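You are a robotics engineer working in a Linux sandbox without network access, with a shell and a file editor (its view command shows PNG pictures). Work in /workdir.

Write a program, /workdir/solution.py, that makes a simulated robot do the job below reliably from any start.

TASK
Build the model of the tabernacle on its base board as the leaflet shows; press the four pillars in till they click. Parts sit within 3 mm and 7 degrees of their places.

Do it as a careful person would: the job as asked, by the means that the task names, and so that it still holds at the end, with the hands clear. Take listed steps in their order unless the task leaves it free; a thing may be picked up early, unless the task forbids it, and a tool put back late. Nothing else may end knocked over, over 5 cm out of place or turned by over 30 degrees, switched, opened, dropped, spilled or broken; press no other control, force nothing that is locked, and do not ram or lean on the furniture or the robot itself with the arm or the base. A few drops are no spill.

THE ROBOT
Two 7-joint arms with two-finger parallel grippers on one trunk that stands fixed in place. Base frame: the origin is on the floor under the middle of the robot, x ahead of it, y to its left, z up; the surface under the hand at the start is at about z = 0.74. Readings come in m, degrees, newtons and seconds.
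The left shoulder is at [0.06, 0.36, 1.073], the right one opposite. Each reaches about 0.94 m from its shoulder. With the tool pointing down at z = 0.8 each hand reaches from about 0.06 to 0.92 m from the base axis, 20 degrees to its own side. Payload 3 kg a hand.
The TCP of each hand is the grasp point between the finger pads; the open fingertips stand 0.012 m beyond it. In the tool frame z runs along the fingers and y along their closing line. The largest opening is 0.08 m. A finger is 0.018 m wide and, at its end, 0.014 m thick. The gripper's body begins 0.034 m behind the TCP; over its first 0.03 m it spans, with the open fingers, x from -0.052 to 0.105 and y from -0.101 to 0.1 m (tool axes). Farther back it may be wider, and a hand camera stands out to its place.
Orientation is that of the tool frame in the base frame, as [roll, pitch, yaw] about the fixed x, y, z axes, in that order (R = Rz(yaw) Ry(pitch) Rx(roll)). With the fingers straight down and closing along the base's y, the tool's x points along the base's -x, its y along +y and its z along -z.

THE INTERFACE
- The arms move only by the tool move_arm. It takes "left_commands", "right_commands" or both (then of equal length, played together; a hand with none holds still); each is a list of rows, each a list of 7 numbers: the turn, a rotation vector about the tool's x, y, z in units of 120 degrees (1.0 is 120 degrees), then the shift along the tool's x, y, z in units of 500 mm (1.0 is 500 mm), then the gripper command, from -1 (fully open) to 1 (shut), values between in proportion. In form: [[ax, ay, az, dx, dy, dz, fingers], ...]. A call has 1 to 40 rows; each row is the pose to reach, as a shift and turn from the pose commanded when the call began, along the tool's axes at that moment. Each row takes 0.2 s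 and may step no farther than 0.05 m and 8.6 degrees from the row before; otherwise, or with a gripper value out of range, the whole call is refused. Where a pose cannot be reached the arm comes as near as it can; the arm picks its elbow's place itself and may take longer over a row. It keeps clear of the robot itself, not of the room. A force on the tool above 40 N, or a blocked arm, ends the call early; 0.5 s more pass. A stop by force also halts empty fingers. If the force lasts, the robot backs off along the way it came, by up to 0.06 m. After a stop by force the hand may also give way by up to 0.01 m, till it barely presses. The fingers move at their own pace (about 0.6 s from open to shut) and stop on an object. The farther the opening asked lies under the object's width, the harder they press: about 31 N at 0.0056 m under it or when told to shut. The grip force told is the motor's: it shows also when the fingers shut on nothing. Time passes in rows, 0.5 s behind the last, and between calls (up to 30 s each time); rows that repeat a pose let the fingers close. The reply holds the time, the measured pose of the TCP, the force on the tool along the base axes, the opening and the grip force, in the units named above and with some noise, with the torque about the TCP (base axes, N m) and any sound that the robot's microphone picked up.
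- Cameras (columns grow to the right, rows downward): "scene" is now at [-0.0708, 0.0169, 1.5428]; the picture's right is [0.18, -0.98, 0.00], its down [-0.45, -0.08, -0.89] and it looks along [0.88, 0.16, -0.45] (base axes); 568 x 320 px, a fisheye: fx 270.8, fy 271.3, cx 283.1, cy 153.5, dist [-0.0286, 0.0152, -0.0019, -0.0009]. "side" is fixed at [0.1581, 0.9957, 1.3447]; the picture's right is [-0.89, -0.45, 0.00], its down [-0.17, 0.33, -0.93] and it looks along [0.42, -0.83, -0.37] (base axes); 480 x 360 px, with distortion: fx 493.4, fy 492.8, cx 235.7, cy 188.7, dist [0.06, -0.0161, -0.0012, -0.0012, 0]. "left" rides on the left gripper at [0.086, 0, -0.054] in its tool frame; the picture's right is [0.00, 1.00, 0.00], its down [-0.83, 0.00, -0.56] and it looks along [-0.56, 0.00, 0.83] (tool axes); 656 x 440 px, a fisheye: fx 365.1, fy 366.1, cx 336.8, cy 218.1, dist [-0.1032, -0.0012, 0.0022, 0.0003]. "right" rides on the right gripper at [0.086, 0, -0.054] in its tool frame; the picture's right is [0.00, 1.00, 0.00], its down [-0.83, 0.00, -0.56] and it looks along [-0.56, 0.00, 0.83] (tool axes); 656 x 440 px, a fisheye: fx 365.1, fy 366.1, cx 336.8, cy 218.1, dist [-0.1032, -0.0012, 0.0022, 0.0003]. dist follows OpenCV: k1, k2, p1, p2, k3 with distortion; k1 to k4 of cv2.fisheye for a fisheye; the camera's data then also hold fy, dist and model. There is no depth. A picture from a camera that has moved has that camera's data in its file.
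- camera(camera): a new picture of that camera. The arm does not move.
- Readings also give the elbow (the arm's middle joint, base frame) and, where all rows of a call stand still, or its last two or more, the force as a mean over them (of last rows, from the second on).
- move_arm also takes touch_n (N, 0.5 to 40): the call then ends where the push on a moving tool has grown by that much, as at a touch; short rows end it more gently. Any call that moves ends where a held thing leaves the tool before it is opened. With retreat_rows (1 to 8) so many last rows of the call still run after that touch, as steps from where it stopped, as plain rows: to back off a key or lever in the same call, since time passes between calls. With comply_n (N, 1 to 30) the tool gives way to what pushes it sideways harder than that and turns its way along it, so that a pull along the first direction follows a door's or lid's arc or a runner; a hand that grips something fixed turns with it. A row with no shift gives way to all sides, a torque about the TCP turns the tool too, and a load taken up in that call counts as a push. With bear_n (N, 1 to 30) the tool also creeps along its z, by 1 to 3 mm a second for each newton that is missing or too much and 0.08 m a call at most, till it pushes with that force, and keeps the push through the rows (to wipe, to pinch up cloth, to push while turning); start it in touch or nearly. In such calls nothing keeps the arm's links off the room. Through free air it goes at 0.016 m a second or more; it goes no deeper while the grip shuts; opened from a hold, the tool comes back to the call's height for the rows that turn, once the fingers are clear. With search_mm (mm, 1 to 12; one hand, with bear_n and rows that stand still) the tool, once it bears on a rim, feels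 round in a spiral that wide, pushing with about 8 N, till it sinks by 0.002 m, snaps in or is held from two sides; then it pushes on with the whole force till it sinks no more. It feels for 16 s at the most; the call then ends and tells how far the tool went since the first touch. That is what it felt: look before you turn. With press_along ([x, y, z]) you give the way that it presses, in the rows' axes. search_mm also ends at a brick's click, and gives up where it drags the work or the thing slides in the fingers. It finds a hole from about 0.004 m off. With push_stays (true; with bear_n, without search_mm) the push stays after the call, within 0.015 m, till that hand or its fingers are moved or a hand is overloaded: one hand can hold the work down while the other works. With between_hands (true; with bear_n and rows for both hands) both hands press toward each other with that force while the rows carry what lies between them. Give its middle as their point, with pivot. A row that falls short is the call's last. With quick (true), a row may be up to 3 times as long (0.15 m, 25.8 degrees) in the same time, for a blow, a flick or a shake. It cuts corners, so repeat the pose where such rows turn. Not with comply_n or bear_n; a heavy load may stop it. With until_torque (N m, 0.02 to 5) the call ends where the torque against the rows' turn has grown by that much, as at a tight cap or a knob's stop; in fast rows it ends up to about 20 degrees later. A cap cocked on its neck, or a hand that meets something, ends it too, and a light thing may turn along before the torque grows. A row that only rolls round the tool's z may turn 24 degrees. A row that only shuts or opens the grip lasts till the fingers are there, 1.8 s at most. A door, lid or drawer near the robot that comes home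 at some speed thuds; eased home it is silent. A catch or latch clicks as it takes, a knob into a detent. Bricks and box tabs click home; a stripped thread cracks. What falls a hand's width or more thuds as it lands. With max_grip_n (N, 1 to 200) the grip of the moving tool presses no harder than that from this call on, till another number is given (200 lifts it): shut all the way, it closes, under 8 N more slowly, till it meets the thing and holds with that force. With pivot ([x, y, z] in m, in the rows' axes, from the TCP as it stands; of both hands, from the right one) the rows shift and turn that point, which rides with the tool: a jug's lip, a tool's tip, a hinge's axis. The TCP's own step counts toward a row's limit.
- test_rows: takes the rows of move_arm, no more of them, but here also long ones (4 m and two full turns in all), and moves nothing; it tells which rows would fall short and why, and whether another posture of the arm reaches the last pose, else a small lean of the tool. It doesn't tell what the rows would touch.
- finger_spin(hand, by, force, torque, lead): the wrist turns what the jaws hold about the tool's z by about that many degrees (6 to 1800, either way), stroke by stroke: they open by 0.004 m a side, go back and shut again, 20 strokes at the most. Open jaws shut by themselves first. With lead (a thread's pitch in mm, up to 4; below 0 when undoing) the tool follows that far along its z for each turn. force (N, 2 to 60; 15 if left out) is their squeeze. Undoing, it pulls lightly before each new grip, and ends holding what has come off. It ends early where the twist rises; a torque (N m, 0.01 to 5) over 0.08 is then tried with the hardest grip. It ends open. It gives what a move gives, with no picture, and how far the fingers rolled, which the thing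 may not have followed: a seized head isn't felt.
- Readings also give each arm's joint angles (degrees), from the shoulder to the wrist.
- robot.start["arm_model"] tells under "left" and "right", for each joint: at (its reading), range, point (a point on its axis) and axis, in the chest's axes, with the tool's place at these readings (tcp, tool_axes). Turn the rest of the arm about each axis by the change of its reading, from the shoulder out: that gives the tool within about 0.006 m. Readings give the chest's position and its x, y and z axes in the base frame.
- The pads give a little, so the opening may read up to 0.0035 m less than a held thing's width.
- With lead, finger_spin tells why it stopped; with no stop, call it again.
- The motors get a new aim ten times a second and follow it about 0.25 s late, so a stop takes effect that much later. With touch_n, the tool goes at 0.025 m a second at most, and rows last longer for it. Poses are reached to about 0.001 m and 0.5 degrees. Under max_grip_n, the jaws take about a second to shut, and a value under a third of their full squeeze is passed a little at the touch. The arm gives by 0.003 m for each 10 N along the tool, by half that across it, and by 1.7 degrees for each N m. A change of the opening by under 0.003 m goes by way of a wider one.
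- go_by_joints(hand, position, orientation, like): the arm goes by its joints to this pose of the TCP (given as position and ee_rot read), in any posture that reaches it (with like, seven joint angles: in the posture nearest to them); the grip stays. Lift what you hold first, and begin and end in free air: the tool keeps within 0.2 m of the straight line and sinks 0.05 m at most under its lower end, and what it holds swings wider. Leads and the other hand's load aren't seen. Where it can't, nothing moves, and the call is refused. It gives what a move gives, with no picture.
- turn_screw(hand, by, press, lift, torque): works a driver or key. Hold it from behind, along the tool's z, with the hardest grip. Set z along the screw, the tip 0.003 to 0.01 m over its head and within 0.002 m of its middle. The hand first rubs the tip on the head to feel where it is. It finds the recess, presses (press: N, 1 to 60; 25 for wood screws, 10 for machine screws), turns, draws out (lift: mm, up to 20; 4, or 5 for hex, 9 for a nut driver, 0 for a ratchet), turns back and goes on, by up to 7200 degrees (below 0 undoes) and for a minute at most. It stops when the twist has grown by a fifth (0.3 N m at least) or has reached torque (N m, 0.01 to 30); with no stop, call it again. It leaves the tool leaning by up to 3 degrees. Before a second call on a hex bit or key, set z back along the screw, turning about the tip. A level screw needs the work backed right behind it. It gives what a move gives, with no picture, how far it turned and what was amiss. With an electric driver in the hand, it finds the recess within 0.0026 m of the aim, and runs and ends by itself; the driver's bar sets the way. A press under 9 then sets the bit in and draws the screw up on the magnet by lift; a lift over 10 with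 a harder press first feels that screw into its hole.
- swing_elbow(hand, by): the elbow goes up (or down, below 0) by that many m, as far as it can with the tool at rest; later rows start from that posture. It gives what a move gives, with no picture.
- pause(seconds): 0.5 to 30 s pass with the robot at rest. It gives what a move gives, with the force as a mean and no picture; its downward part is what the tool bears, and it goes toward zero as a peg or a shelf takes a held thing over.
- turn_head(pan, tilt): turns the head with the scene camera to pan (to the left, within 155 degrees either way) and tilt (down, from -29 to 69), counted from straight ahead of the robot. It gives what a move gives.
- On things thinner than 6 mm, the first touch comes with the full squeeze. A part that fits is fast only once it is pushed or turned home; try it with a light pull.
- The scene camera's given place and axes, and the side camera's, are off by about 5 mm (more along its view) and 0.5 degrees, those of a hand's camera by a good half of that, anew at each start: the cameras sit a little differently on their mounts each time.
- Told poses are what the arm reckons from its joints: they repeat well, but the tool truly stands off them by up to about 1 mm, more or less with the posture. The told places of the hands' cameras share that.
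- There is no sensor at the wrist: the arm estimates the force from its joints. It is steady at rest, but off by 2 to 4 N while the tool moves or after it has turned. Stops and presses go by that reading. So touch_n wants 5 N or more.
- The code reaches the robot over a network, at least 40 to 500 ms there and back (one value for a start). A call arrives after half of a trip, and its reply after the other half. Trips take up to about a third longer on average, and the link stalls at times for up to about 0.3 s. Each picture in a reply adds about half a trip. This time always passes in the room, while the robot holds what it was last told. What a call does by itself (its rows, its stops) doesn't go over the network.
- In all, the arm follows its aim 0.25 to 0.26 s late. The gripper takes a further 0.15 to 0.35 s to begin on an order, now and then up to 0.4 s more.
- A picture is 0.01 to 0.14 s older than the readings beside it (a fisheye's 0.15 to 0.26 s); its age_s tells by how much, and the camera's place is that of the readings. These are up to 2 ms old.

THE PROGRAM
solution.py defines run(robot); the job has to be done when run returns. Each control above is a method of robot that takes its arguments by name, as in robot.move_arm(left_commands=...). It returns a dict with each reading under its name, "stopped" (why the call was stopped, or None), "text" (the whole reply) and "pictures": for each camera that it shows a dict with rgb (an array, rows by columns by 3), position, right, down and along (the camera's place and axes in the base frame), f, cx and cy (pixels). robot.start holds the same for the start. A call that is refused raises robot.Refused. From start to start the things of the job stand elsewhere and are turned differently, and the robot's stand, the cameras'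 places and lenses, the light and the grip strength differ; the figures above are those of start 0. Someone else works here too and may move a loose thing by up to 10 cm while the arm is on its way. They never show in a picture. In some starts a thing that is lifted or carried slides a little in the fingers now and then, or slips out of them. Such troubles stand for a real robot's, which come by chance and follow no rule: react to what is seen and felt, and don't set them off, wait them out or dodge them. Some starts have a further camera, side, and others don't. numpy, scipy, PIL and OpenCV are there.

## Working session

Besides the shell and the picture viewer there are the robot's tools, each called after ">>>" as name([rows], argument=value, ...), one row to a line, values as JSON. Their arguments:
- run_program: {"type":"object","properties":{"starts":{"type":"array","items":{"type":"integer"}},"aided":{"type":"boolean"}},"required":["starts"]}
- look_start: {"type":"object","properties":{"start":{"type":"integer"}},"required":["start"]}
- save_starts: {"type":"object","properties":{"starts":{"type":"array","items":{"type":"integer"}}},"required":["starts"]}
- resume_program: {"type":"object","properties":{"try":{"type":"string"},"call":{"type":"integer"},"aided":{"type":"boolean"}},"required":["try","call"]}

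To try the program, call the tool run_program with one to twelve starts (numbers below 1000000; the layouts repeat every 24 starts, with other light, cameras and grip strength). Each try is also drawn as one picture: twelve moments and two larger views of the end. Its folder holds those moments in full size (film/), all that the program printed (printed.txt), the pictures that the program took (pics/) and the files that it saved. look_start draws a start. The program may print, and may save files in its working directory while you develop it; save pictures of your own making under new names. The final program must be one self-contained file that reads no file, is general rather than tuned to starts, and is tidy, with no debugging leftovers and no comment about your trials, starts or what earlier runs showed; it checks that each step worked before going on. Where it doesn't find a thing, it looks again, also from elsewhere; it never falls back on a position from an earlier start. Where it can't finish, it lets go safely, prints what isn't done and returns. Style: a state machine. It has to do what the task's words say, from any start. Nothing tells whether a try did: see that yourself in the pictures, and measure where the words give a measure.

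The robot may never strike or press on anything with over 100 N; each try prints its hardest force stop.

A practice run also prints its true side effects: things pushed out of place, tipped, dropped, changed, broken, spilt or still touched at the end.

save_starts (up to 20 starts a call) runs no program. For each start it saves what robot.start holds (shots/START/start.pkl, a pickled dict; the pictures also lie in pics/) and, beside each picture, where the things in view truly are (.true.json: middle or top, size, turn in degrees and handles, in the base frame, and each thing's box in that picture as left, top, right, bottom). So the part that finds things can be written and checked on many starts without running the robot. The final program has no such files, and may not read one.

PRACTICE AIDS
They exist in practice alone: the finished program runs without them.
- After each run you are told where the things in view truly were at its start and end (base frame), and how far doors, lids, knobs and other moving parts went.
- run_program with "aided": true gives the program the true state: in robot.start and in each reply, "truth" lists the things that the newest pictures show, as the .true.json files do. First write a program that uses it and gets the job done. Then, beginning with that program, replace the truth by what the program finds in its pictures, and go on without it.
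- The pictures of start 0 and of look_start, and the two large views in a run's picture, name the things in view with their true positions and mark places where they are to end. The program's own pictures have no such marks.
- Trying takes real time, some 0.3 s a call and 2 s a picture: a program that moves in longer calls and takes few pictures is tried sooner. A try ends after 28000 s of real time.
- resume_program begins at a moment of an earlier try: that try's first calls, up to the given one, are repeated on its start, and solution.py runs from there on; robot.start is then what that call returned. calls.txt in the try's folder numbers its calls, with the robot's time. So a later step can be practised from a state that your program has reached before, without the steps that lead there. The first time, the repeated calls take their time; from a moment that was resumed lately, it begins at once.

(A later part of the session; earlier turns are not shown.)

```bash
cd /workdir && cat src/e_scene.py src/f_arm.py
```

```text
# ---------------------------------------------------------------- what is known of the scene

TABLE_TOP = 0.74
ON_TABLE = spread_of((4, 4, 0.7), (0.2, 0.2, 8))
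IN_HOST = spread_of((2, 2, 0.5), (3, 3, 2))
LOADS = {BOARD: [], RACK: list(zip(RACK_LOAD, RACK_SPOTS)), HOLDER: [(PILLAR, spot) for spot in HOLDER_SPOTS]}
LANDMARKS = {BOARD: (['wood'], BOARD_TOP), RACK: (['grey', 'gold', 'red', 'purple'], 30), HOLDER: (['grey', 'gold'], 19)}


class Thing:
    """A thing on the table. Its host is what it stands in, and its seat is set once it is known to sit in the model."""

    def __init__(self, kind, pose, host=None):
        self.kind, self.pose, self.host, self.seat = kind, pose, host, None
        self.home, self.detours = pose, 0

    @property
    def body(self):
        return Body(self.kind.shape, self.pose)

    @property
    def boxes(self):
        return self.kind.boxes.at(self.pose)

    @property
    def root(self):
        return self.host.root if self.host else self

    def rides_on(self, other):
        return self is other or (self.host is not None and self.host.rides_on(other))


class Scene:
    """The table, the fixed things round it and the things on it. A thing that is lost or in a hand has no pose."""

    def __init__(self):
        self.top, self.low, self.high, self.things = TABLE_TOP, None, None, []
        self.table, self.room = None, Boxes.of([])
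        self.unknown = Boxes.of([(800, 0, 600, 1600, 0, TABLE_TOP / MM + 100)])

    def all(self, kind):
        return [thing for thing in self.things if thing.kind is kind]

    def one(self, kind):
        return next(iter(self.all(kind)), None)

    def present(self, without=()):
        return [thing for thing in self.things if thing.pose is not None and thing not in without]

    def riders(self, thing):
        return [other for other in self.present() if other.rides_on(thing)]

    def bodies(self, without=()):
        return [thing.body for thing in self.present(without)] + [self.table]

    def obstacles(self, without=()):
        placed = (thing.boxes if thing.kind is LEAFLET else thing.boxes.columns() for thing in self.present(without))
        return sum(placed, self.room + self.unknown)

    def move(self, thing, pose):
        """Gives a thing a new pose, and all that rides on it with it."""
        change = nudge(six_of(pose @ inverse(thing.pose)))
        for other in self.riders(thing):
            other.pose = change @ other.pose

    @contextlib.contextmanager
    def supposing(self, thing, pose):
        before = [(other, other.pose) for other in self.riders(thing)]
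        self.move(thing, pose)
        yield
        for other, pose in before:
            other.pose = pose

    def inside(self, points, margin=0.0):
        return np.all((points[..., :2] > self.low + margin) & (points[..., :2] < self.high - margin), -1)

    def evidence(self, views, without=()):
        bodies = self.bodies(without)
        return [Evidence(view, bodies) for view in views]

    def fit(self, views, thing, spread, reach=8, more=()):
        return Fit(views, thing.body, self.bodies([thing]) + list(more), spread, reach)

    def confirm(self, views, thing, reach=12, more=()):
        """Refines the pose of a thing, and first that of what it stands in; says whether it is seen about there."""
        if thing.host and not self.confirm(views, thing.host, reach, more) and thing.host.host is None:
            return False
        start = thing.pose
        if thing.kind in FURNITURE and not thing.host and lean_of(start) < 5 and reach > 6:
            yaws = yaw_of(start) + thing.kind.yaws(15 if thing.kind.round else 9) - (0 if thing.kind.round else 180 / thing.kind.turns)
            match = locate(self.evidence(views, [thing]), thing.kind.shape, start[:3, 3], self.top, yaws, 0.012)
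            if match.share < 0.1:
                return False
            start, reach = match.pose, 6
        fit = Fit(views, Body(thing.kind.shape, start), self.bodies([thing]) + list(more),
                  IN_HOST if thing.host else ON_TABLE, reach)
        if fit.quality > 0.25:
            self.move(thing, fit.pose)
        return fit.quality > 0.25

    def find_table(self, views):
        """Finds the table top. The room's wall stands at its right edge, and unknown things on the table to its left."""
        evidence = [Evidence(view, []) for view in views]
        plan = Plan(evidence, self.top, [PAINT['table']])
        patches = plan.patches(cv2.medianBlur(plan.gain, 5) > 0.22)
        if not patches:
            return False
        self.low, self.high = np.concatenate(patches).min(0), np.concatenate(patches).max(0)
        (front, right), (_, left), top = self.low / MM, self.high / MM, self.top / MM
        slab = (front + 260, (left + right) / 2, 520, left - right, top - 30, top)
        self.table = Body(Shape(block(*slab, 'table'), 1.0), np.eye(4))
        self.room = Boxes.of([slab, (front + 200, left + 400, 600, 800, top - 30, top),
                              (600, right - 105, 1600, 200, 0, 2500), (front - 500, right - 70, 740, 200, 0, 2500),
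                              (front + 625, 0, 200, 2000, 0, 2500)])
        plan = Plan(evidence, self.top, [PAINT['paper']])
        beside = (Plan.POINTS[..., 1] > self.high[1] + 0.02) & (Plan.POINTS[..., 0] > self.low[0] - 0.02)
        for patch in plan.patches(beside & (plan.count > 0) & (plan.gain < 0.15)):
            low, high = patch.min(0) / MM, patch.max(0) / MM
            self.room += Boxes.of([(*(low + high) / 2, *(high - low), top, top + 100)])
        return bool(np.all(self.high - self.low > (0.15, 0.5)))

    def find_stand(self, views, kind):
        """Finds the board, the rack or the holder, with all that it carries, by its paints, its silhouette and its edges."""
        stand = self.one(kind)
        riders = self.riders(stand) if stand else []
        loads = [(thing.kind, inverse(stand.pose) @ thing.pose) for thing in riders if thing is not stand] if stand else LOADS[kind]
        shape, evidence, (paints, height) = loaded(kind, loads), self.evidence(views, riders), LANDMARKS[kind]
        plan = Plan(evidence, self.top + height * MM, [PAINT[paint] for paint in paints])
        matches = [locate(evidence, shape, place, self.top, np.arange(0, 360 / (1 if stand else kind.turns), 8), 0.4 * shape.radius)
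                   for place in plan.peaks(1.2 * shape.radius, 3, self.inside(Plan.POINTS))]
        best = max(matches, key=lambda match: match.gain, default=None)
        if best is None or best.share < 0.15:
            return False
        if not stand:
            stand = Thing(kind, best.pose)
            self.things += [stand] + [Thing(load, best.pose @ spot, stand) for load, spot in loads]
        fits = []
        for yaw in (0, 180) if kind is BOARD else (0,):
            self.move(stand, best.pose @ turn('z', yaw))
            fits.append(self.fit(views, stand, ON_TABLE, 10))
        self.move(stand, max(fits, key=lambda fit: fit.quality).pose)
        return True

    def find_leaflet(self, views):
        """Finds the leaflet's foot: the long line behind the board where the table ends and white paper begins."""
        board = self.one(BOARD)
        evidence = [Evidence(view, [board.body]) for view in views]
        blue, white = (Plan(evidence, self.top, [PAINT[paint]]).gain > 0.2 for paint in ('table', 'paper'))
        line = Plan.POINTS[np.roll(blue, 1, 0) & np.roll(white, -1, 0) & self.inside(Plan.POINTS, 0.03)]
        line = line[(line[:, 0] > board.pose[0, 3]) & (np.abs(line[:, 1] - board.pose[1, 3]) < 0.3)]
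        if len(line) < 60:
            return False
        line = line[np.abs(line[:, 0] - np.median(line[:, 0])) < 0.012]
        slope, offset = np.polyfit(line[:, 1], line[:, 0], 1)
        middle = np.percentile(line[:, 1], (1, 99)).mean()
        self.things = [thing for thing in self.things if thing.kind is not LEAFLET]
        self.things.append(Thing(LEAFLET, upright(offset + slope * middle, middle, self.top, -np.degrees(slope))))
        return True

    def find_furniture(self, views):
        """Gives each small part that is missing the likeliest of the unexplained patches on the table."""
        missing = [thing for thing in self.things if thing.kind in FURNITURE and thing.pose is None]
        evidence = self.evidence(views)
        paints = {solid.paint for thing in missing for solid in thing.kind.shape.solids} - {PAINT['coal'], PAINT['bread']}
        places = Plan(evidence, self.top + 0.012, paints).peaks(0.03, len(missing) + 4, self.inside(Plan.POINTS, -0.005))
        matches = [(thing, match_standing(evidence, thing.kind.shape, place, self.top, thing.kind.yaws(15), 0.016))
                   for thing in missing for place in places]
        for thing, match in sorted(matches, key=lambda pair: -pair[1].gain):
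            if match.share < 0.12 or thing.pose is not None:
                continue
            if all(np.linalg.norm(match.pose[:2, 3] - other.pose[:2, 3]) > 0.022 for other in self.present()):
                thing.pose = locate(evidence, thing.kind.shape, match.pose[:3, 3], self.top, thing.kind.yaws(15), 0.008).pose


# ---------------------------------------------------------------- the arms

class Kinematics:
    """Where an arm's links are at given joint angles (in radians), and the angles that reach a pose."""

    SEEDS = np.radians([[swing, 35, twist - 0.8 * swing, 110, 0, 40, roll]
                        for swing in (-10, 15, 40, 60) for twist in (0, 20) for roll in (-160, -90, 0, 80)])
    RADII = np.array([65, 65, 70, 70, 70, 60, 60]) * MM

    def __init__(self, start, side):
        model, chest = start['arm_model'][side], np.array(start['chest position'])
        self.at, self.limits = np.radians(model['at']), np.radians(model['range']) + (0.06, -0.06)
        self.points, self.axes = np.array(model['point']) + chest, unit(np.array(model['axis']))
        self.crosses = [np.cross(np.eye(3), axis) for axis in self.axes]
        self.tool = shift(*model['tcp'] + chest)
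        self.tool[:3, :3] = Rotation.from_matrix(np.transpose(model['tool_axes'])).as_matrix()
        self.inward = 1 if side == 'right' else -1

    def forward(self, joints):
        """For rows of joint angles: the tool's poses, and the joints' points and axes."""
        poses, points, axes = np.tile(np.eye(4), (len(joints), 1, 1)), [], []
        for point, axis, cross, angle in zip(self.points, self.axes, self.crosses, (joints - self.at).T[..., None, None]):
            points.append(poses[:, :3, :3] @ point + poses[:, :3, 3])
            axes.append(poses[:, :3, :3] @ axis)
            poses[:, :3, :3] = poses[:, :3, :3] @ (np.eye(3) + np.sin(angle) * cross + (1 - np.cos(angle)) * (cross @ cross))
            poses[:, :3, 3] = points[-1] - poses[:, :3, :3] @ point
        return poses @ self.tool, np.stack(points, 1), np.stack(axes, 1)

    def solve(self, target, joints):
        """Those solutions for the pose that are found from these rows of joint angles."""
        for _ in range(30):
            poses, points, axes = self.forward(joints)
            twist = Rotation.from_matrix(target[:3, :3] @ poses[:, :3, :3].transpose(0, 2, 1)).as_rotvec()
            errors = np.c_[target[:3, 3] - poses[:, :3, 3], 0.3 * twist]
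            reached = np.linalg.norm(errors, axis=1) < 0.3 * MM
            if reached.all():
                break
            slopes = np.concatenate([np.cross(axes, poses[:, None, :3, 3] - points), 0.3 * axes], 2)
            steps = (slopes @ np.linalg.solve(slopes.transpose(0, 2, 1) @ slopes + 2e-4 * np.eye(6), errors[..., None]))[..., 0]
            joints = np.clip(joints + steps / np.maximum(1, np.abs(steps).max(1, keepdims=True) / 0.4), *self.limits.T)
        return joints[reached]

    def clearance(self, joints, obstacles):
        """For rows of joint angles, how far the links from the elbow to the wrist stay from the obstacles."""
        _, points, axes = self.forward(joints)
        elbow, wrist = points[:, 3], points[:, 4]
        balls = [elbow + 0.055 * axes[:, 3], elbow - 0.055 * axes[:, 3]] + [elbow + k * (wrist - elbow) for k in (0.25, 0.5, 0.75)]
        balls += [wrist, wrist + 0.15 * (elbow - wrist) + 0.075 * self.inward * axes[:, 5]]
        return (obstacles.distance(np.stack(balls, 1)) - self.RADII).min(1)

    def posture(self, target, obstacles, near=None):
        """A plain posture for the pose that keeps off the obstacles and the joints' limits, or None."""
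        joints = self.solve(target, self.SEEDS if near is None else np.r_[self.SEEDS, near[None]])
        if not len(joints):
            return None
        room = self.clearance(joints, obstacles)
        slack = np.minimum(joints - self.limits[:, 0], self.limits[:, 1] - joints).min(1)
        cost = 0.3 * np.abs(joints[:, 4]) + 0.2 * np.abs(joints[:, 2]) + 15 * (0.08 - room).clip(0) + 3 * (0.15 - slack).clip(0)
        cost += 0 if near is None else 0.1 * np.abs(joints - near).sum(1)
        best = np.argmin(cost + 100 * (room < 0.012))
        return joints[best] if room[best] >= 0.012 else None

    def stretch(self, tools):
        """About how far the wrist is from the shoulder at these tool poses; 0.719 m is the most there is."""
        along = tools[..., :3, 2]
        sight = tools[..., :3, 3] - 0.207 * along - self.points[0]
        ahead = np.sum(sight * along, -1)
        return np.hypot(ahead, np.sqrt(np.sum(sight ** 2, -1) - ahead ** 2) - 0.088)


class Dropped(Exception):
    """What the hand held has left it."""


class Blocked(Exception):
    """A move could not be made as planned."""


class Arm:
    """One arm with its hand and camera. While it holds a thing, width is that thing's width between the pads."""

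    def __init__(self, robot, side):
        self.robot, self.side, self.kinematics = robot, side, Kinematics(robot.start, side)
        self.mount, self.balances = np.eye(4), []
        self.opening, self.width, self.sounds = WIDEST, None, set()
        self.rest = shift(0.40, -0.35 * self.kinematics.inward, 1.07) @ DOWN
        self.read(robot.start)

    def read(self, reply):
        self.pose = shift(*reply[f'{self.side}_position'])
        self.pose[:3, :3] = Rotation.from_euler('xyz', reply[f'{self.side}_ee_rot'], degrees=True).as_matrix()
        self.joints = np.radians(reply[f'{self.side}_joint angles'])
        self.gap, self.force = reply[f'{self.side}_finger_gap'], np.array(reply[f'{self.side}_ft_force'])
        self.stopped = reply.get('stopped')
        heard = ' '.join(line for line in reply.get('text', '').splitlines() if line.startswith('heard'))
        self.sounds |= {sound for sound in ('snap', 'click', 'pop', 'thud') if sound in heard}
        if self.width and ('left the tool' in (self.stopped or '') or self.gap < 0.3 * self.width):
            self.width = None
            raise Dropped

    def send(self, sixes, **options):
        rows = [[*map(float, six[3:] / 120), *map(float, six[:3] / 0.5), 1 - 2 * self.opening / WIDEST] for six in sixes]
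        self.read(self.robot.move_arm(**{f'{self.side}_commands': rows}, **options))

    def step(self, target, speed=0.1, **options):
        """One straight move toward the pose, at a speed in m/s; says whether it ran to its end."""
        six = six_of(inverse(self.pose) @ target)
        count = int(min(38, max(np.linalg.norm(six[:3]) / (0.2 * speed), np.linalg.norm(six[3:]) / 5))) + 1
        self.send([six * min(1, row / count) for row in range(1, count + 2)], **options)
        return not self.stopped

    def move(self, target, speed=0.1, within=2 * MM):
        """Goes straight to the pose, and corrects till the readings are that near to it."""
        for _ in range(4):
            if not self.step(target, speed):
                raise Blocked(self.stopped)
            distance, angle = apart(self.pose, target)
            if max(distance, angle * MM) < within:
                return
        if distance > 3 * MM:
            raise Blocked('the pose is out of reach')

    def feel(self, target, force=7.0, speed=0.012):
        """Goes straight toward the pose till it is there or something is firmly in the way; tells how far short it is."""
        for _ in range(8):
            before = self.pose
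            if self.step(target, speed, touch_n=force) or apart(before, self.pose)[0] < 0.5 * MM:
                break
        return apart(self.pose, target)[0]

    def swing(self, target, joints):
        angles = Rotation.from_matrix(target[:3, :3]).as_euler('xyz', degrees=True)
        try:
            self.read(self.robot.go_by_joints(hand=self.side, position=target[:3, 3].tolist(), orientation=angles.tolist(),
                                              like=np.degrees(joints).tolist()))
        except self.robot.Refused as refusal:
            raise Blocked(str(refusal))
        if self.stopped:
            raise Blocked(self.stopped)

    def open(self, gap):
        self.opening, self.width = min(gap, WIDEST), None
        self.send([np.zeros(6)] * 3)

    def shut(self, least, most):
        """Closes on a thing, and says whether one of a width in this range is held."""
        self.opening = 0.0
        self.send([np.zeros(6)] * 4)
        self.width = self.gap if max(least - 3 * MM, 1.5 * MM) < self.gap < most + 2 * MM else None
        return self.width is not None

    def look(self):
        self.read(self.robot.pause(seconds=0.5))
        picture = self.robot.camera(camera=self.side)['pictures'][self.side]
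        gains = balance_of(picture) if len(self.balances) < 5 else None
        self.balances += [] if gains is None else [gains]
        return View(self.side, picture, self.pose, self.gap, self.mount, np.median(self.balances or [np.ones(3)], 0))
```

```bash
cd /workdir && cat src/g_planner.py
```

```text
# ---------------------------------------------------------------- choosing grips and ways

RELEASE = 8 * MM


@functools.lru_cache(maxsize=None)
def grips_of(kind, rough):
    """The tool's poses in a kind's frame that hold it and otherwise keep off it, with their widths and their costs.

    Rough grips take it from any side and also askew. They do for fetching it out of a corner, not for fitting it in.
    """
    grips = [(spot_on(*point, direction - 90), width * MM, 0.0) for point, direction, width in kind.grips]
    for direction, (roll, z) in itertools.product(range(0, 180, 10), kind.rough if rough else ()):
        centre = spot_on(0, 0, z, direction - 90) @ turn('x', roll)
        near = [solid.corners for solid in kind.shape.solids if -6 < solid.corners[:, 2].max() / MM - z]
        grips.append((centre, np.ptp(apply(inverse(centre), np.concatenate(near))[:, 1]), 4.0 + abs(roll) / 6))
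    rows = []
    for centre, width, cost in grips:
        orbit = np.array([centre @ turn('y', tilt) @ DOWN @ turn('z', flip) @ shift(z=-PAD_POINT)
                          for tilt in np.arange(0, 360, 5) for flip in (0, 180)])
        free = HAND.clearance(orbit, kind.boxes) > 3 * MM
        free &= finger_boxes(width + RELEASE).clearance(orbit, kind.boxes) > 0.3 * MM
        rows += [(pose, width, cost) for pose in orbit[free]]
    return tuple(np.array(column) for column in zip(*rows))


def crowding(clearance, least, ample):
    """A cost that grows as a clearance (in m) falls from ample to least (in mm), and is endless below that."""
    return np.where(clearance < least * MM, np.inf, ((ample - clearance / MM) / (ample - least)).clip(0) ** 2)


def hand_cost(tools, gaps, obstacles):
    """How cramped the hand is at each pose, with the fingers at each gap."""
    gaps = np.ceil(gaps / (2 * MM)) * 2 * MM
    rows = np.c_[tools.reshape(-1, 16), gaps].round(5)
    _, first, back = np.unique(rows, axis=0, return_index=True, return_inverse=True)
    tools, gaps = tools[first], gaps[first]
    cost = 3 * crowding(HAND.clearance(tools, obstacles), 3, 16)
    for gap in np.unique(gaps[np.isfinite(cost)]):
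        some = np.isfinite(cost) & (gaps == gap)
        cost[some] += 1.5 * crowding(finger_boxes(gap).clearance(tools[some], obstacles), 1, 6)
    return cost[back.ravel()]


def reach_cost(arm, tools):
    """How awkward each pose is for the arm."""
    slant = np.degrees(np.arccos(np.clip(-tools[..., 2, 2], -1, 1)))
    return 2 * crowding(0.719 - arm.kinematics.stretch(tools), 6, 50) + np.where(slant > 80, np.inf, (slant / 30) ** 2)


class Goal:
    """Where a thing is to go: a spot on a host or else on the table, and the seat that it fills there, if any."""

    def __init__(self, spot, host=None, seat=None):
        self.spot, self.host, self.seat = spot, host, seat

    @property
    def pose(self):
        return self.host.pose @ self.spot if self.host else self.spot


class Move:
    """How an arm brings a thing to a goal: the tool's pose in the thing's frame, the width there and the opening before.

    If the move slides, the thing stays in its stand and serves as a handle to slide that stand over the table.
    """

    def __init__(self, arm, thing, goal, grip, width, opening, cost):
        self.arm, self.thing, self.goal, self.grip, self.width, self.opening = arm, thing, goal, grip, width, opening
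        self.cost, self.slides = cost, False


def cheapest(moves):
    return min(filter(None, moves), key=lambda move: move.cost, default=None)


def plan_move(arms, thing, goals, obstacles, later_obstacles=None, rough=False):
    """The best way for one of the arms to bring the thing from where it is to one of the goals, or None."""
    later_obstacles = later_obstacles or obstacles
    grips, widths, extras = grips_of(thing.kind, rough)
    picks, places = thing.pose @ grips, np.array([goal.pose for goal in goals])[:, None] @ grips
    costs = np.array([reach_cost(arm, picks) + reach_cost(arm, places) for arm in arms]) + extras
    some = np.isfinite(costs).any((0, 1))
    if not some.any():
        return None
    openings = np.minimum(widths + np.array([[22], [14], [8]]) * MM, WIDEST)
    entries = np.full(openings.shape, np.inf)
    entries[:, some] = [hand_cost(picks[some], gaps[some], obstacles) + extra for gaps, extra in zip(openings, (0, 0.3, 1))]
    costs += entries.min(0)
    some = np.isfinite(costs).any(0)
    if not some.any():
        return None
    costs[:, some] += hand_cost(places[some], np.broadcast_to(widths + RELEASE, some.shape)[some], later_obstacles)
    costs += 0.15 * (3 - np.einsum('nij,gnij->gn', picks[:, :3, :3], places[..., :3, :3])) / 4
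    known = {}

    def reachable(arm, tool, boxes):
        key = (arm, tool.round(4).tobytes())
        if key not in known:
            known[key] = arm.kinematics.posture(tool, boxes) is not None
        return known[key]

    for index in np.argsort(costs, axis=None):
        side, goal, grip = np.unravel_index(index, costs.shape)
        if np.isinf(costs.flat[index]) or len(known) > 60:
            return None
        if reachable(arms[side], places[goal, grip], later_obstacles) and reachable(arms[side], picks[grip], obstacles):
            return Move(arms[side], thing, goals[goal], grips[grip], widths[grip], openings[entries[:, grip].argmin(), grip],
                        costs.flat[index])
    return None


class Planner:
    """Chooses the next move toward filling a seat: the part's own, or one that first brings it near or makes room."""

    EASY, EXTRA, HOPELESS = 4.5, 2.5, 40.0

    def __init__(self, scene, arms):
        self.scene, self.arms = scene, arms

    def plan(self, thing, goals, rough=False):
        return plan_move(self.arms, thing, goals, self.scene.obstacles(self.scene.riders(thing)), rough=rough)

    def draw_near(self, kind):
        """The first move for sliding the board or the rack toward the robot, if that gains much."""
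        stand = self.scene.one(kind)
        poses = [pose for pose in self.berths(stand) if stand.pose[0, 3] - pose[0, 3] > 0.015]
        return next(filter(None, (self.slide(stand, pose) for pose in poses)), None)

    def push_home(self):
        """The first move for bringing the rack back to where it stood."""
        rack = self.scene.one(RACK)
        way = apply(inverse(rack.pose), rack.home[:3, 3])[0]
        return self.slide(rack, rack.pose @ shift(way)) if abs(way) > 0.02 else None

    def next_move(self, seat):
        cost, move = self.difficulty(seat)
        if cost > self.EASY + self.EXTRA:
            for thing, pose, first in self.rearrangements(seat):
                if first.cost < cost:
                    with self.scene.supposing(thing, pose):
                        after = self.difficulty(seat)[0] + first.cost
                    cost, move = (after, first) if after < cost else (cost, move)
        return move

    def difficulty(self, seat):
        """What it costs to fill the seat as things stand, and the first move for it; without one, how far from possible it is."""
        host = self.scene.one(seat.host)
        goals = [Goal(seat.spot @ turn('z', yaw), host, seat) for yaw in np.arange(0, 360, 360 / seat.kind.turns)]
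        parts = [thing for thing in self.scene.present() if thing.kind is seat.kind and not thing.seat]
        move = cheapest(self.plan(thing, goals) for thing in parts)
        if not move or move.cost > self.EASY:
            move = cheapest([move] + [self.detour(thing, goals) for thing in parts if thing.kind in FURNITURE])
        if move:
            return move.cost, move
        taken = cheapest(self.plan(thing, [Goal(thing.pose)], True) for thing in parts)
        with self.scene.supposing(parts[0], goals[0].pose):
            put = self.plan(parts[0], goals[:1])
        return self.HOPELESS + sum(end.cost if end else self.HOPELESS for end in (taken, put)), None

    def free_spots(self, thing, lane=None):
        """A few roomy places on the table's front where the thing can stand for a while."""
        scene = self.scene
        others = sum((other.boxes for other in scene.present([thing])), lane or Boxes.of([]))
        grid = np.mgrid[scene.low[0] + 0.04:scene.low[0] + 0.3:0.015, scene.low[1] + 0.12:scene.high[1] - 0.04:0.015].reshape(2, -1).T
        low, high = (others.distance(np.c_[grid, np.full(len(grid), scene.top + z)]) for z in (0.008, 0.08))
        score = 3 * low.clip(0, 0.06) + high.clip(0, 0.12) - 0.25 * np.linalg.norm(grid - (scene.low[0] + 0.06, 0), axis=1)
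        score[low < thing.kind.shape.radius + 0.008] = -np.inf
        spots = []
        while len(spots) < 3 and np.isfinite(score.max()):
            spots.append(grid[score.argmax()])
            score[np.linalg.norm(grid - spots[-1], axis=1) < 0.07] = -np.inf
        return spots

    def set_aside(self, thing, spot):
        yaws = yaw_of(self.scene.one(BOARD).pose) + np.arange(0, 360, max(45, 180 / thing.kind.turns))
        return self.plan(thing, [Goal(upright(*spot, self.scene.top, yaw)) for yaw in yaws], True)

    def detour(self, thing, goals):
        """A move that sets the thing down where it can be gripped anew, at the cost of both moves."""
        moves = []
        for spot in self.free_spots(thing):
            first = self.set_aside(thing, spot)
            if first:
                with self.scene.supposing(thing, first.goal.pose):
                    second = self.plan(thing, goals)
                if second:
                    first.cost += second.cost + self.EXTRA * (1 + thing.detours)
                    moves.append(first)
        return cheapest(moves)

    def rearrangements(self, seat):
        """Changes that may make room, each as a thing, its new pose and the first move toward that."""
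        scene = self.scene
        parts = [thing.pose[:2, 3] for thing in scene.present() if thing.kind is seat.kind and not thing.seat]
        for thing in scene.present():
            if thing.kind in FURNITURE and not thing.host and 0 < min(np.linalg.norm(thing.pose[:2, 3] - parts, axis=1)) < 0.13:
                move = self.clear_away(thing)
                if move:
                    yield thing, move.goal.pose, move
        for stand in (scene.one(BOARD), scene.one(RACK), scene.one(HOLDER)):
            for pose in self.berths(stand):
                move = self.slide(stand, pose)
                if move:
                    yield stand, pose, move

    def clear_away(self, thing, lane=None):
        move = cheapest(self.set_aside(thing, spot) for spot in self.free_spots(thing, lane))
        if move:
            move.cost = 0.3 * move.cost + self.EXTRA * (1 + thing.detours)
        return move

    def berths(self, stand):
        """Poses to which a stand may slide. The board and the holder stay near their homes; the rack is pushed back later."""
        place = stand.pose[:3, 3]
        if stand.kind is RACK:
            foremost = min([thing.pose[0, 3] for thing in self.scene.riders(stand)[1:]] + [place[0] + 0.01])
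            most = (foremost - self.scene.low[0] - 0.05) / stand.pose[0, 0]
            ways = np.r_[np.arange(-most, -0.015, 0.04), np.arange(0.06, self.scene.low[0] + 0.37 - place[0], 0.06)]
            aims = [stand.pose @ shift(way) for way in ways]
        elif stand.kind is BOARD:
            aims = [shift(*stand.home[:2, 3] + (-0.042, 0) - place[:2]) @ stand.pose]
        else:
            ways = [apply(turn('z', yaw), unit((thing.pose[:3, 3] - place) * (1, 1, 0)))
                    for thing in self.scene.riders(stand) if thing is not stand for yaw in (-15, 15)]
            aims = [shift(*0.042 * way) @ stand.pose for way in ways]
            aims = [aim for aim in aims if apart(aim, stand.home)[0] < 0.044]
        fixed = [thing for thing in self.scene.present(self.scene.riders(stand)) if thing.host or thing.kind not in FURNITURE]
        poses = []
        for aim in aims:
            lane = self.lane(stand, aim)
            room = [boxes.clearance(np.eye(4), sum((thing.boxes for thing in fixed), Boxes.of([])))[0] for boxes in lane]
            clear = np.cumprod((np.array(room) > min(0.004, room[0] - 0.5 * MM))).sum() - 1
            pose = shift(*(aim[:3, 3] - place) * clear / (len(lane) - 1)) @ stand.pose
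            if self.scene.inside(pose[:3, 3], 0.035) and all(apart(pose, other)[0] > 0.012 for other in poses + [stand.pose]):
                poses.append(pose)
        return poses

    def lane(self, stand, pose):
        """The boxes of a stand and its load at each step of a straight slide to the pose."""
        boxes, way = sum((thing.boxes for thing in self.scene.riders(stand)), Boxes.of([])), pose[:3, 3] - stand.pose[:3, 3]
        return [boxes.at(shift(*part * way)) for part in np.linspace(0, 1, 15)]

    def slide(self, stand, pose):
        """The first move for sliding a stand to the pose: the slide itself, or taking a small part out of its lane."""
        scene, way = self.scene, pose[:3, 3] - stand.pose[:3, 3]
        lane = sum(self.lane(stand, pose)[1:], Boxes.of([]))
        loose = [thing for thing in scene.present() if thing.kind in FURNITURE and not thing.host]
        clearing = [self.clear_away(thing, lane) for thing in loose if thing.boxes.clearance(np.eye(4), lane)[0] < 0.004]
        if not all(clearing):
            return None
        gone, moves = [move.thing for move in clearing], []
        for handle in self.handles(stand, way):
            with scene.supposing(stand, pose):
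                goal, later = Goal(handle.pose), scene.obstacles([handle] + gone)
            move = plan_move(self.arms, handle, [goal], scene.obstacles([handle] + gone), later)
            if move:
                tools = [shift(*part * way) @ handle.pose @ move.grip for part in np.linspace(0, 1, 12)]
                hand = HAND + finger_boxes(move.opening)
                if hand.clearance(tools, scene.obstacles(scene.riders(stand) + gone)).min() > 2 * MM:
                    move.slides, move.cost = True, 0.3 * move.cost + self.EXTRA + 3 * np.linalg.norm(way)
                    moves.append(move)
        if not moves:
            return None
        first = clearing[0] if clearing else cheapest(moves)
        first.cost = cheapest(moves).cost + sum(move.cost for move in clearing)
        return first

    def handles(self, stand, way):
        """By what a stand can be slid this way without turning much."""
        loads = [thing for thing in self.scene.riders(stand) if thing is not stand]
        if stand.kind is HOLDER:
            return [thing for thing in loads if unit((thing.pose - stand.pose)[:2, 3]) @ unit(way[:2]) > 0.9]
        if stand.kind is RACK and loads:
            return sorted(loads, key=lambda thing: thing.pose[0, 3])[:2]
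        return [stand]


def plan_way(arm, target, obstacles, load=None):
    """The lowest clear way to the target, as the poses and postures between which the joints turn evenly, or None.

    The load is the boxes of what the hand holds, in the tool's frame.
    """
    kinematics, hand = arm.kinematics, HAND + finger_boxes(max(arm.gap, arm.opening))
    hand = hand + load if load else hand
    end = kinematics.posture(target, obstacles, arm.joints)
    if end is None:
        return None
    ends = np.array([arm.pose, target])
    needed = min(0.012, hand.clearance(ends, obstacles).min() - MM)

    def clear(a, b):
        joints = a + np.linspace(0, 1, 6 + int(np.abs(b - a).max() / 0.04))[:, None] * (b - a)
        tools = kinematics.forward(joints)[0]
        places, line = tools[:, :3, 3], unit(tools[-1, :3, 3] - tools[0, :3, 3])
        bulge = np.linalg.norm((places - places[0]) - np.outer((places - places[0]) @ line, line), axis=1).max()
        return (bulge < 0.15 and places[:, 2].min() > places[[0, -1], 2].min() - 0.04
                and hand.clearance(tools, obstacles).min() > max(needed, 1e-4)
                and kinematics.clearance(joints, obstacles).min() > 0.008)

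    for inset, rise in itertools.product((0, 0.06, 0.14), (0, 0.025, 0.05, 0.08, 0.12, 0.17, 0.23)):
        height, branches = ends[:, 2, 3].min() + rise, []
        for pose, joints in ((arm.pose, arm.joints), (target, end)):
            raised = shift(z=max(0, height - pose[2, 3])) @ pose
            drawn_in = shift(*inset * unit(np.array([0.5, -0.15, pose[2, 3]]) - pose[:3, 3])) @ raised
            branches.append([(pose, joints)])
            for via in (raised, drawn_in):
                if branches[-1] and apart(via, branches[-1][-1][0])[0] > 5 * MM:
                    found = kinematics.solve(via, branches[-1][-1][1][None])
                    branches[-1] = branches[-1] + [(via, found[0])] if len(found) else []
        way = branches[0] + branches[1][::-1]
        if all(branches) and all(clear(a[1], b[1]) for a, b in zip(way, way[1:])):
            return way[1:]
    return None
```

```bash
cd /workdir && head -c 29000 src/h_builder.py
```

```text
# ---------------------------------------------------------------- the state machine

FIRM = spread_of((0.8, 0.5, 0.5), (0.6, 1.5, 1.0))
SLIPPED = spread_of((5, 0.6, 5), (1.0, 10, 2.0))
FEELING_ROUND = [(0, 0), (0, 0)] + [(r * np.cos(a), r * np.sin(a)) for r in (0.9, 1.7) for a in np.radians([0, 180, 90, 270])]


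def viewpoint(point, distance, elevation, yaw, roll=0):
    """The tool's pose at which its camera looks at the point from that far, that steeply and that way."""
    tool = turn('z', yaw) @ turn('y', elevation - 90 + CAMERA_SLANT) @ turn('x', roll) @ DOWN
    sight = apply(tool @ turn('y', -CAMERA_SLANT), UP)
    return shift(*point - distance * sight - apply(tool, CAMERA_AT)) @ tool


class State(enum.Enum):
    SURVEY = 'survey'
    CALIBRATE = 'calibrate'
    INVENTORY = 'inventory'
    CHOOSE = 'choose'
    SEARCH = 'search'
    APPROACH = 'approach'
    GRASP = 'grasp'
    SLIDE = 'slide'
    CARRY = 'carry'
    ALIGN = 'align'
    INSERT = 'insert'
    PRESS = 'press'
    RELEASE = 'release'
    CHECK = 'check'
    RECOVER = 'recover'
    INSPECT = 'inspect'
    FINISH = 'finish'


class Builder:
    """Each state is a method that does its step, checks it and returns the next state."""

    def __init__(self, robot):
        self.arms = self.right, self.left = Arm(robot, 'right'), Arm(robot, 'left')
        self.scene, self.seats, self.views = Scene(), leaflet_seats(), []
        self.planner = Planner(self.scene, self.arms)
        self.preparations = {4: BOARD, 5: RACK}
        self.move = self.held = self.taken = self.sought = None
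        self.attempts = self.setbacks = 0

    def run(self):
        state = State.SURVEY
        while state is not State.FINISH and self.setbacks < 25:
            try:
                state = getattr(self, state.value)()
            except Dropped:
                state = self.setback(f'the {self.move.thing.kind.name} left the hand', State.RECOVER)
            except Blocked as reason:
                state = self.setback(f'a move ended early: {reason}', State.RECOVER)
        self.finish()

    def setback(self, what, state):
        print(what)
        self.setbacks += 1
        return state

    # ---- getting about

    def travel(self, arm, target, load=None):
        """Takes an arm to a pose by a clear way, with the other arm at rest; says whether there is such a way."""
        way = plan_way(arm, target, self.scene.obstacles(), load)
        if way is None:
            return False
        other = self.left if arm is self.right else self.right
        if target is not arm.rest and apart(other.pose, other.rest)[0] > 0.02 and not self.travel(other, other.rest):
            return False
        for pose, joints in way:
            if max(np.divide(apart(arm.pose, pose), (2 * MM, 1))) > 1:
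                arm.swing(pose, joints)
        return True

    def look_from(self, arm, tools):
        """A view from the first of the poses that the arm can safely reach, as a list; empty if there is none."""
        hand, obstacles = HAND + finger_boxes(WIDEST), self.scene.obstacles()
        for tool in tools:
            if hand.clearance(tool, obstacles)[0] > 0.012 and self.travel(arm, tool):
                return [arm.look()]
        return []

    def look_down(self, arm, x, y):
        return self.look_from(arm, [viewpoint(np.array([x - back, y, TABLE_TOP]), 0.3, 90, 180) for back in (0, 0.03, 0.06, 0.1)])

    def look_ahead(self, arm, x, y):
        return self.look_from(arm, [viewpoint(np.array([x, y, TABLE_TOP]), 0.33, 65, 0)])

    def hover(self, tool, load=None):
        """The pose over this one from which the hand and its load can leave or arrive sideways."""
        boxes = finger_boxes(self.move.opening) + load if load else Boxes.of([(0, 0, 18, self.move.opening / MM, 0, 12)])
        tools = np.array([shift(z=rise) @ tool for rise in np.arange(0.015, 0.2, 0.005)])
        return tools[np.argmax(boxes.clearance(tools, self.scene.obstacles()) > 0.012)]

    # ---- getting to know the scene

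    def survey(self):
        """Looks over the table and finds it, the board and the leaflet."""
        scene = self.scene
        self.views = self.look_ahead(self.left, 0.64, 0.08) + self.look_ahead(self.right, 0.64, -0.15)
        self.views += self.look_ahead(self.right, 0.64, -0.36)
        if not scene.find_table(self.views):
            return self.setback('the table is not found', State.FINISH)
        (front, right), left = scene.low, scene.high[1]
        for arm, x, y in ((self.right, 0.27, right + 0.19), (self.right, 0.15, right + 0.43), (self.left, 0.29, left - 0.06),
                          (self.left, 0.13, left - 0.08)):
            self.views += self.look_down(arm, front + x, y)
        if not (scene.find_table(self.views) and scene.find_stand(self.views, BOARD) and scene.find_leaflet(self.views)):
            return self.setback('the board or the leaflet is not found', State.SURVEY)
        return State.CALIBRATE

    def calibrate(self):
        """Finds how each camera sits on its hand, from views of the board from many sides."""
        board = self.scene.one(BOARD)
        for arm, aside, angles in (
                (self.left, 0.1, ((85, 150, 0), (50, 60, 0), (35, 0, 0), (56, 0, -25), (56, -80, 0))),
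                (self.right, -0.02, ((85, 150, 0), (56, 80, 0), (35, 0, 0), (56, 0, 25), (56, 0, -25), (75, 0, 0), (56, -80, 0)))):
            point = board.pose[:3, 3] + (-0.015, aside, BOARD_TOP * MM)
            views = [view for view in self.views if view.side == arm.side and np.linalg.norm(view.eye - point) < 0.4]
            for angle in angles:
                views += self.look_from(arm, [viewpoint(point + (-back, 0, 0), distance, *angle)
                                              for back in (0, 0.04, 0.08) for distance in (0.18, 0.2, 0.22, 0.25)])
            mount, pose, quality = calibrate(views, board.body, [self.scene.table])
            if quality < 0.65:
                return self.setback(f'the {arm.side} camera does not see the board as expected', State.SURVEY)
            arm.mount, board.pose = mount, pose
            for view in self.views:
                view.pose = view.told @ mount if view.side == arm.side else view.pose
        return State.INVENTORY

    def inventory(self):
        """Finds the rack, the holder and the small parts."""
        scene = self.scene
        scene.find_table(self.views)
        scene.find_leaflet(self.views)
        if not all(scene.find_stand(self.views, kind) for kind in (RACK, HOLDER)):
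            return self.setback('the rack or the holder is not found', State.SURVEY)
        scene.things += [Thing(kind, None) for kind in FURNITURE if not scene.all(kind)]
        scene.find_furniture(self.views)
        scene.unknown = Boxes.of([])
        for thing in scene.present():
            thing.home = thing.pose
        return State.CHOOSE

    def search(self):
        """Looks for a thing that is not where it was thought to be: round that place, and then all over the table."""
        scene, (thing, near) = self.scene, self.sought
        if thing.kind not in LOADS:
            thing.pose = None
        scene.unknown = Boxes.of([(*near[:2] / MM, 260, 260, 0, scene.top / MM + 100 * thing.kind.height / 0.08)])
        (front, right), left, views = scene.low, scene.high[1], []
        for x, y in (near[:2], (front + 0.1, right + 0.2), (front + 0.1, left - 0.4), (front + 0.1, left - 0.15)):
            arm = self.left if y > 0 else self.right
            views += self.look_down(arm, x, np.clip(y, right + 0.14, left)) + self.look_ahead(arm, x, np.clip(y, right + 0.14, left))
            if thing.kind in LOADS:
                before = thing.pose
                if views and scene.find_stand(views, thing.kind):
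                    thing.home = thing.pose @ inverse(before) @ thing.home
                    break
            elif views and thing.kind in FURNITURE:
                scene.find_furniture(views)
                if thing.pose is not None:
                    break
        else:
            return self.setback(f'the {thing.kind.name} is not found', State.FINISH)
        scene.unknown = Boxes.of([])
        return State.CHOOSE

    def seek(self, thing, near):
        self.sought = thing, near
        return State.SEARCH

    # ---- one move of one thing

    def open_seats(self):
        return [seat for seat in self.seats if all(thing.seat is not seat for thing in self.scene.things)]

    def choose(self):
        """Picks the next move."""
        scene, seats = self.scene, self.open_seats()
        for thing in scene.things:
            if thing.pose is None:
                return self.seek(thing, scene.one(BOARD).pose[:3, 3])
        self.move, self.attempts = None, 0
        if not seats:
            self.move = self.planner.push_home()
            return State.APPROACH if self.move else State.INSPECT
        if seats[0].step in self.preparations:
            self.move = self.planner.draw_near(self.preparations[seats[0].step])
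        if not self.move:
            self.preparations.pop(seats[0].step, None)
            moves = (self.planner.next_move(seat) for seat in seats if seat.step == seats[0].step)
            self.move = next(filter(None, moves), None)
        return State.APPROACH if self.move else self.setback(f'no way is found to fit the {seats[0].kind.name}', State.FINISH)

    def approach(self):
        """Goes over the thing and sees that it is still there."""
        arm, thing = self.move.arm, self.move.thing
        if not self.travel(arm, self.hover(thing.pose @ self.move.grip)):
            raise Blocked('no clear way to the thing')
        arm.open(self.move.opening)
        before = thing.pose
        if not self.scene.confirm([arm.look()], thing):
            return self.setback(f'the {thing.kind.name} is not where it was', self.seek(thing.root, before[:3, 3]))
        distance, angle = apart(before, thing.pose)
        self.move.shift = (self.move.goal.pose - before)[:3, 3]
        return State.CHOOSE if distance > 5 * MM or angle > 10 else State.GRASP

    def grasp(self):
        """Lowers the open fingers round the thing, centres them by a close view and shuts them."""
        move, arm, thing = self.move, self.move.arm, self.move.thing
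        tool = thing.pose @ move.grip
        arm.move(shift(z=arm.pose[2, 3] - tool[2, 3]) @ tool)
        arm.move(tool, 0.05)
        if not self.scene.confirm([arm.look()], thing, 6):
            arm.move(self.hover(tool))
            return self.setback(f'the {thing.kind.name} is not between the fingers', self.seek(thing.root, tool[:3, 3]))
        arm.move(thing.pose @ move.grip, 0.02, 0.4 * MM)
        if thing.kind is not RACK and not arm.shut(move.width if move.goal.seat else 0, move.width):
            arm.open(move.opening)
            arm.move(self.hover(tool))
            return self.setback(f'the grip on the {thing.kind.name} is not as it should be', State.CHOOSE)
        if move.slides:
            return State.SLIDE
        self.held = self.taken = inverse(move.grip)
        thing.pose = thing.host = thing.seat = None
        return State.CARRY

    def slide(self):
        """Slides a stand over the table, lets go of it and sees where it has come to."""
        move, arm, stand = self.move, self.move.arm, self.move.thing.root
        start = arm.pose
        try:
            arm.move(shift(*move.shift) @ start, 0.03)
        finally:
            self.scene.move(stand, shift(*(arm.pose - start)[:2, 3]) @ stand.pose)
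        if stand is move.thing and stand.kind is RACK:
            arm.move(shift(*-0.005 * unit(move.shift)) @ arm.pose)
        arm.open(move.width + RELEASE)
        arm.move(self.hover(arm.pose))
        if not self.scene.confirm([arm.look()], stand, 16):
            return self.seek(stand, stand.pose[:3, 3])
        self.preparations = {step: kind for step, kind in self.preparations.items()
                             if kind is not stand.kind or step > min([seat.step for seat in self.open_seats()], default=9)}
        return State.CHOOSE

    def load(self):
        return self.move.thing.kind.boxes.at(self.held)

    def aim(self, above=0.0, aside=(0, 0)):
        """The tool's pose that has the held thing so high over its goal and so many mm beside it."""
        return shift(*np.multiply(aside, MM), above) @ self.move.goal.pose @ inverse(self.held)

    def sight_load(self, view):
        """Finds how the thing lies in the hand, and where its goal's host is."""
        host, body = self.move.goal.host, Body(self.move.thing.kind.shape, view.tool @ self.held)
        if host and not self.scene.confirm([view], host, 6, [body]):
            return False
        others, body = self.scene.bodies(), Body(body.shape, view.tool @ self.taken)
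        fit = Fit([view], body, others, FIRM, 5, view.tool)
        if fit.quality < 0.7:
            slipped = Fit([view], body, others, SLIPPED, 20, view.tool)
            if slipped.quality > fit.quality + 0.12:
                fit, self.taken = slipped, inverse(view.tool) @ slipped.pose
        self.held = inverse(view.tool) @ fit.pose
        return fit.quality > 0.25

    def carry(self):
        """Lifts the thing and brings it over its goal."""
        arm = self.move.arm
        arm.move(self.hover(arm.pose, self.load()), 0.06)
        if not self.travel(arm, self.hover(self.aim(), self.load()), self.load()):
            raise Blocked('no clear way to the goal')
        if not self.move.goal.seat:
            return State.INSERT
        self.sight_load(arm.look())
        return State.ALIGN

    def align(self):
        """Lowers the thing to just over its goal and sets it true there by sight."""
        arm, above = self.move.arm, 3 * MM + self.move.goal.seat.depth
        for _ in range(3):
            arm.move(self.aim(max(above, (arm.pose @ self.held - self.move.goal.pose)[2, 3])), 0.05)
            arm.move(self.aim(above), 0.05, 0.3 * MM)
            self.sight_load(arm.look())
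            distance, angle = apart(arm.pose @ self.held, shift(z=above) @ self.move.goal.pose)
            if distance < 1.2 * MM and angle < 2:
                break
        return State.INSERT

    def insert(self):
        """Feels the thing down, and checks by its depth that it has gone in."""
        move, arm, seat = self.move, self.move.arm, self.move.goal.seat
        depth, aside = seat.depth if seat else 0.0, FEELING_ROUND[self.attempts % len(FEELING_ROUND)]
        arm.move(self.aim(depth + (2.5 if seat else 7) * MM, aside), 0.03, 0.25 * MM if seat else 2 * MM)
        arm.sounds.clear()
        arm.feel(self.aim(-4 * MM, aside))
        height = (arm.pose @ self.held - move.goal.pose)[2, 3]
        if move.thing.kind is PILLAR and height < depth - 2.2 * MM:
            return State.PRESS
        if not seat or height < 0.45 * depth:
            return State.RELEASE
        self.attempts += 1
        if self.attempts >= len(FEELING_ROUND):
            raise Blocked(f'the {move.thing.kind.name} does not go in')
        arm.move(shift(z=max(3 * MM, depth + 3 * MM - height)) @ arm.pose, 0.02)
        return State.ALIGN

    def press(self):
        """Presses a pillar home till it clicks."""
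        arm = self.move.arm
        for force in (12, 18, 26):
            if arm.sounds & {'snap', 'click'}:
                break
            arm.feel(shift(z=-10 * MM) @ arm.pose, force)
        if arm.sounds & {'snap', 'click'}:
            return State.RELEASE
        self.attempts += 1
        arm.move(self.aim(self.move.goal.seat.depth + 3 * MM), 0.02)
        return self.setback('the pillar has not clicked', State.ALIGN)

    def release(self):
        move, arm, thing = self.move, self.move.arm, self.move.thing
        arm.open(move.width + RELEASE)
        thing.pose, thing.host, self.held = move.goal.pose, move.goal.host, None
        arm.move(self.hover(arm.pose), 0.05)
        return State.CHECK

    def check(self):
        """Sees that the thing has stayed where it was put."""
        move, thing = self.move, self.move.thing
        if not self.scene.confirm([move.arm.look()], thing, 6 if move.goal.seat else 12):
            return self.setback(f'the {thing.kind.name} is not where it was put', self.seek(thing, thing.pose[:3, 3]))
        distance, angle = apart(thing.pose, move.goal.pose)
        if not move.goal.seat:
            thing.detours += 1
        elif distance < 2.5 * MM and angle < 5:
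            thing.seat, thing.pose = move.goal.seat, move.goal.pose
        else:
            return self.setback(f'the {thing.kind.name} does not sit right', State.CHOOSE)
        return State.CHOOSE

    def recover(self):
        arm, thing = self.move.arm, self.move.thing
        if arm.width:
            return State.FINISH
        near = arm.pose[:3, 3]
        arm.step(shift(z=0.06) @ arm.pose)
        arm.open(WIDEST)
        self.held = None
        return self.seek(thing if thing.pose is None else thing.root, near)

    def inspect(self):
        return State.FINISH

    def finish(self):
        for arm in self.arms:
            self.travel(arm, arm.rest)
        if self.open_seats():
            print('not done:', ', '.join(seat.kind.name for seat in self.open_seats()))


def run(robot):
    Builder(robot).run()
```

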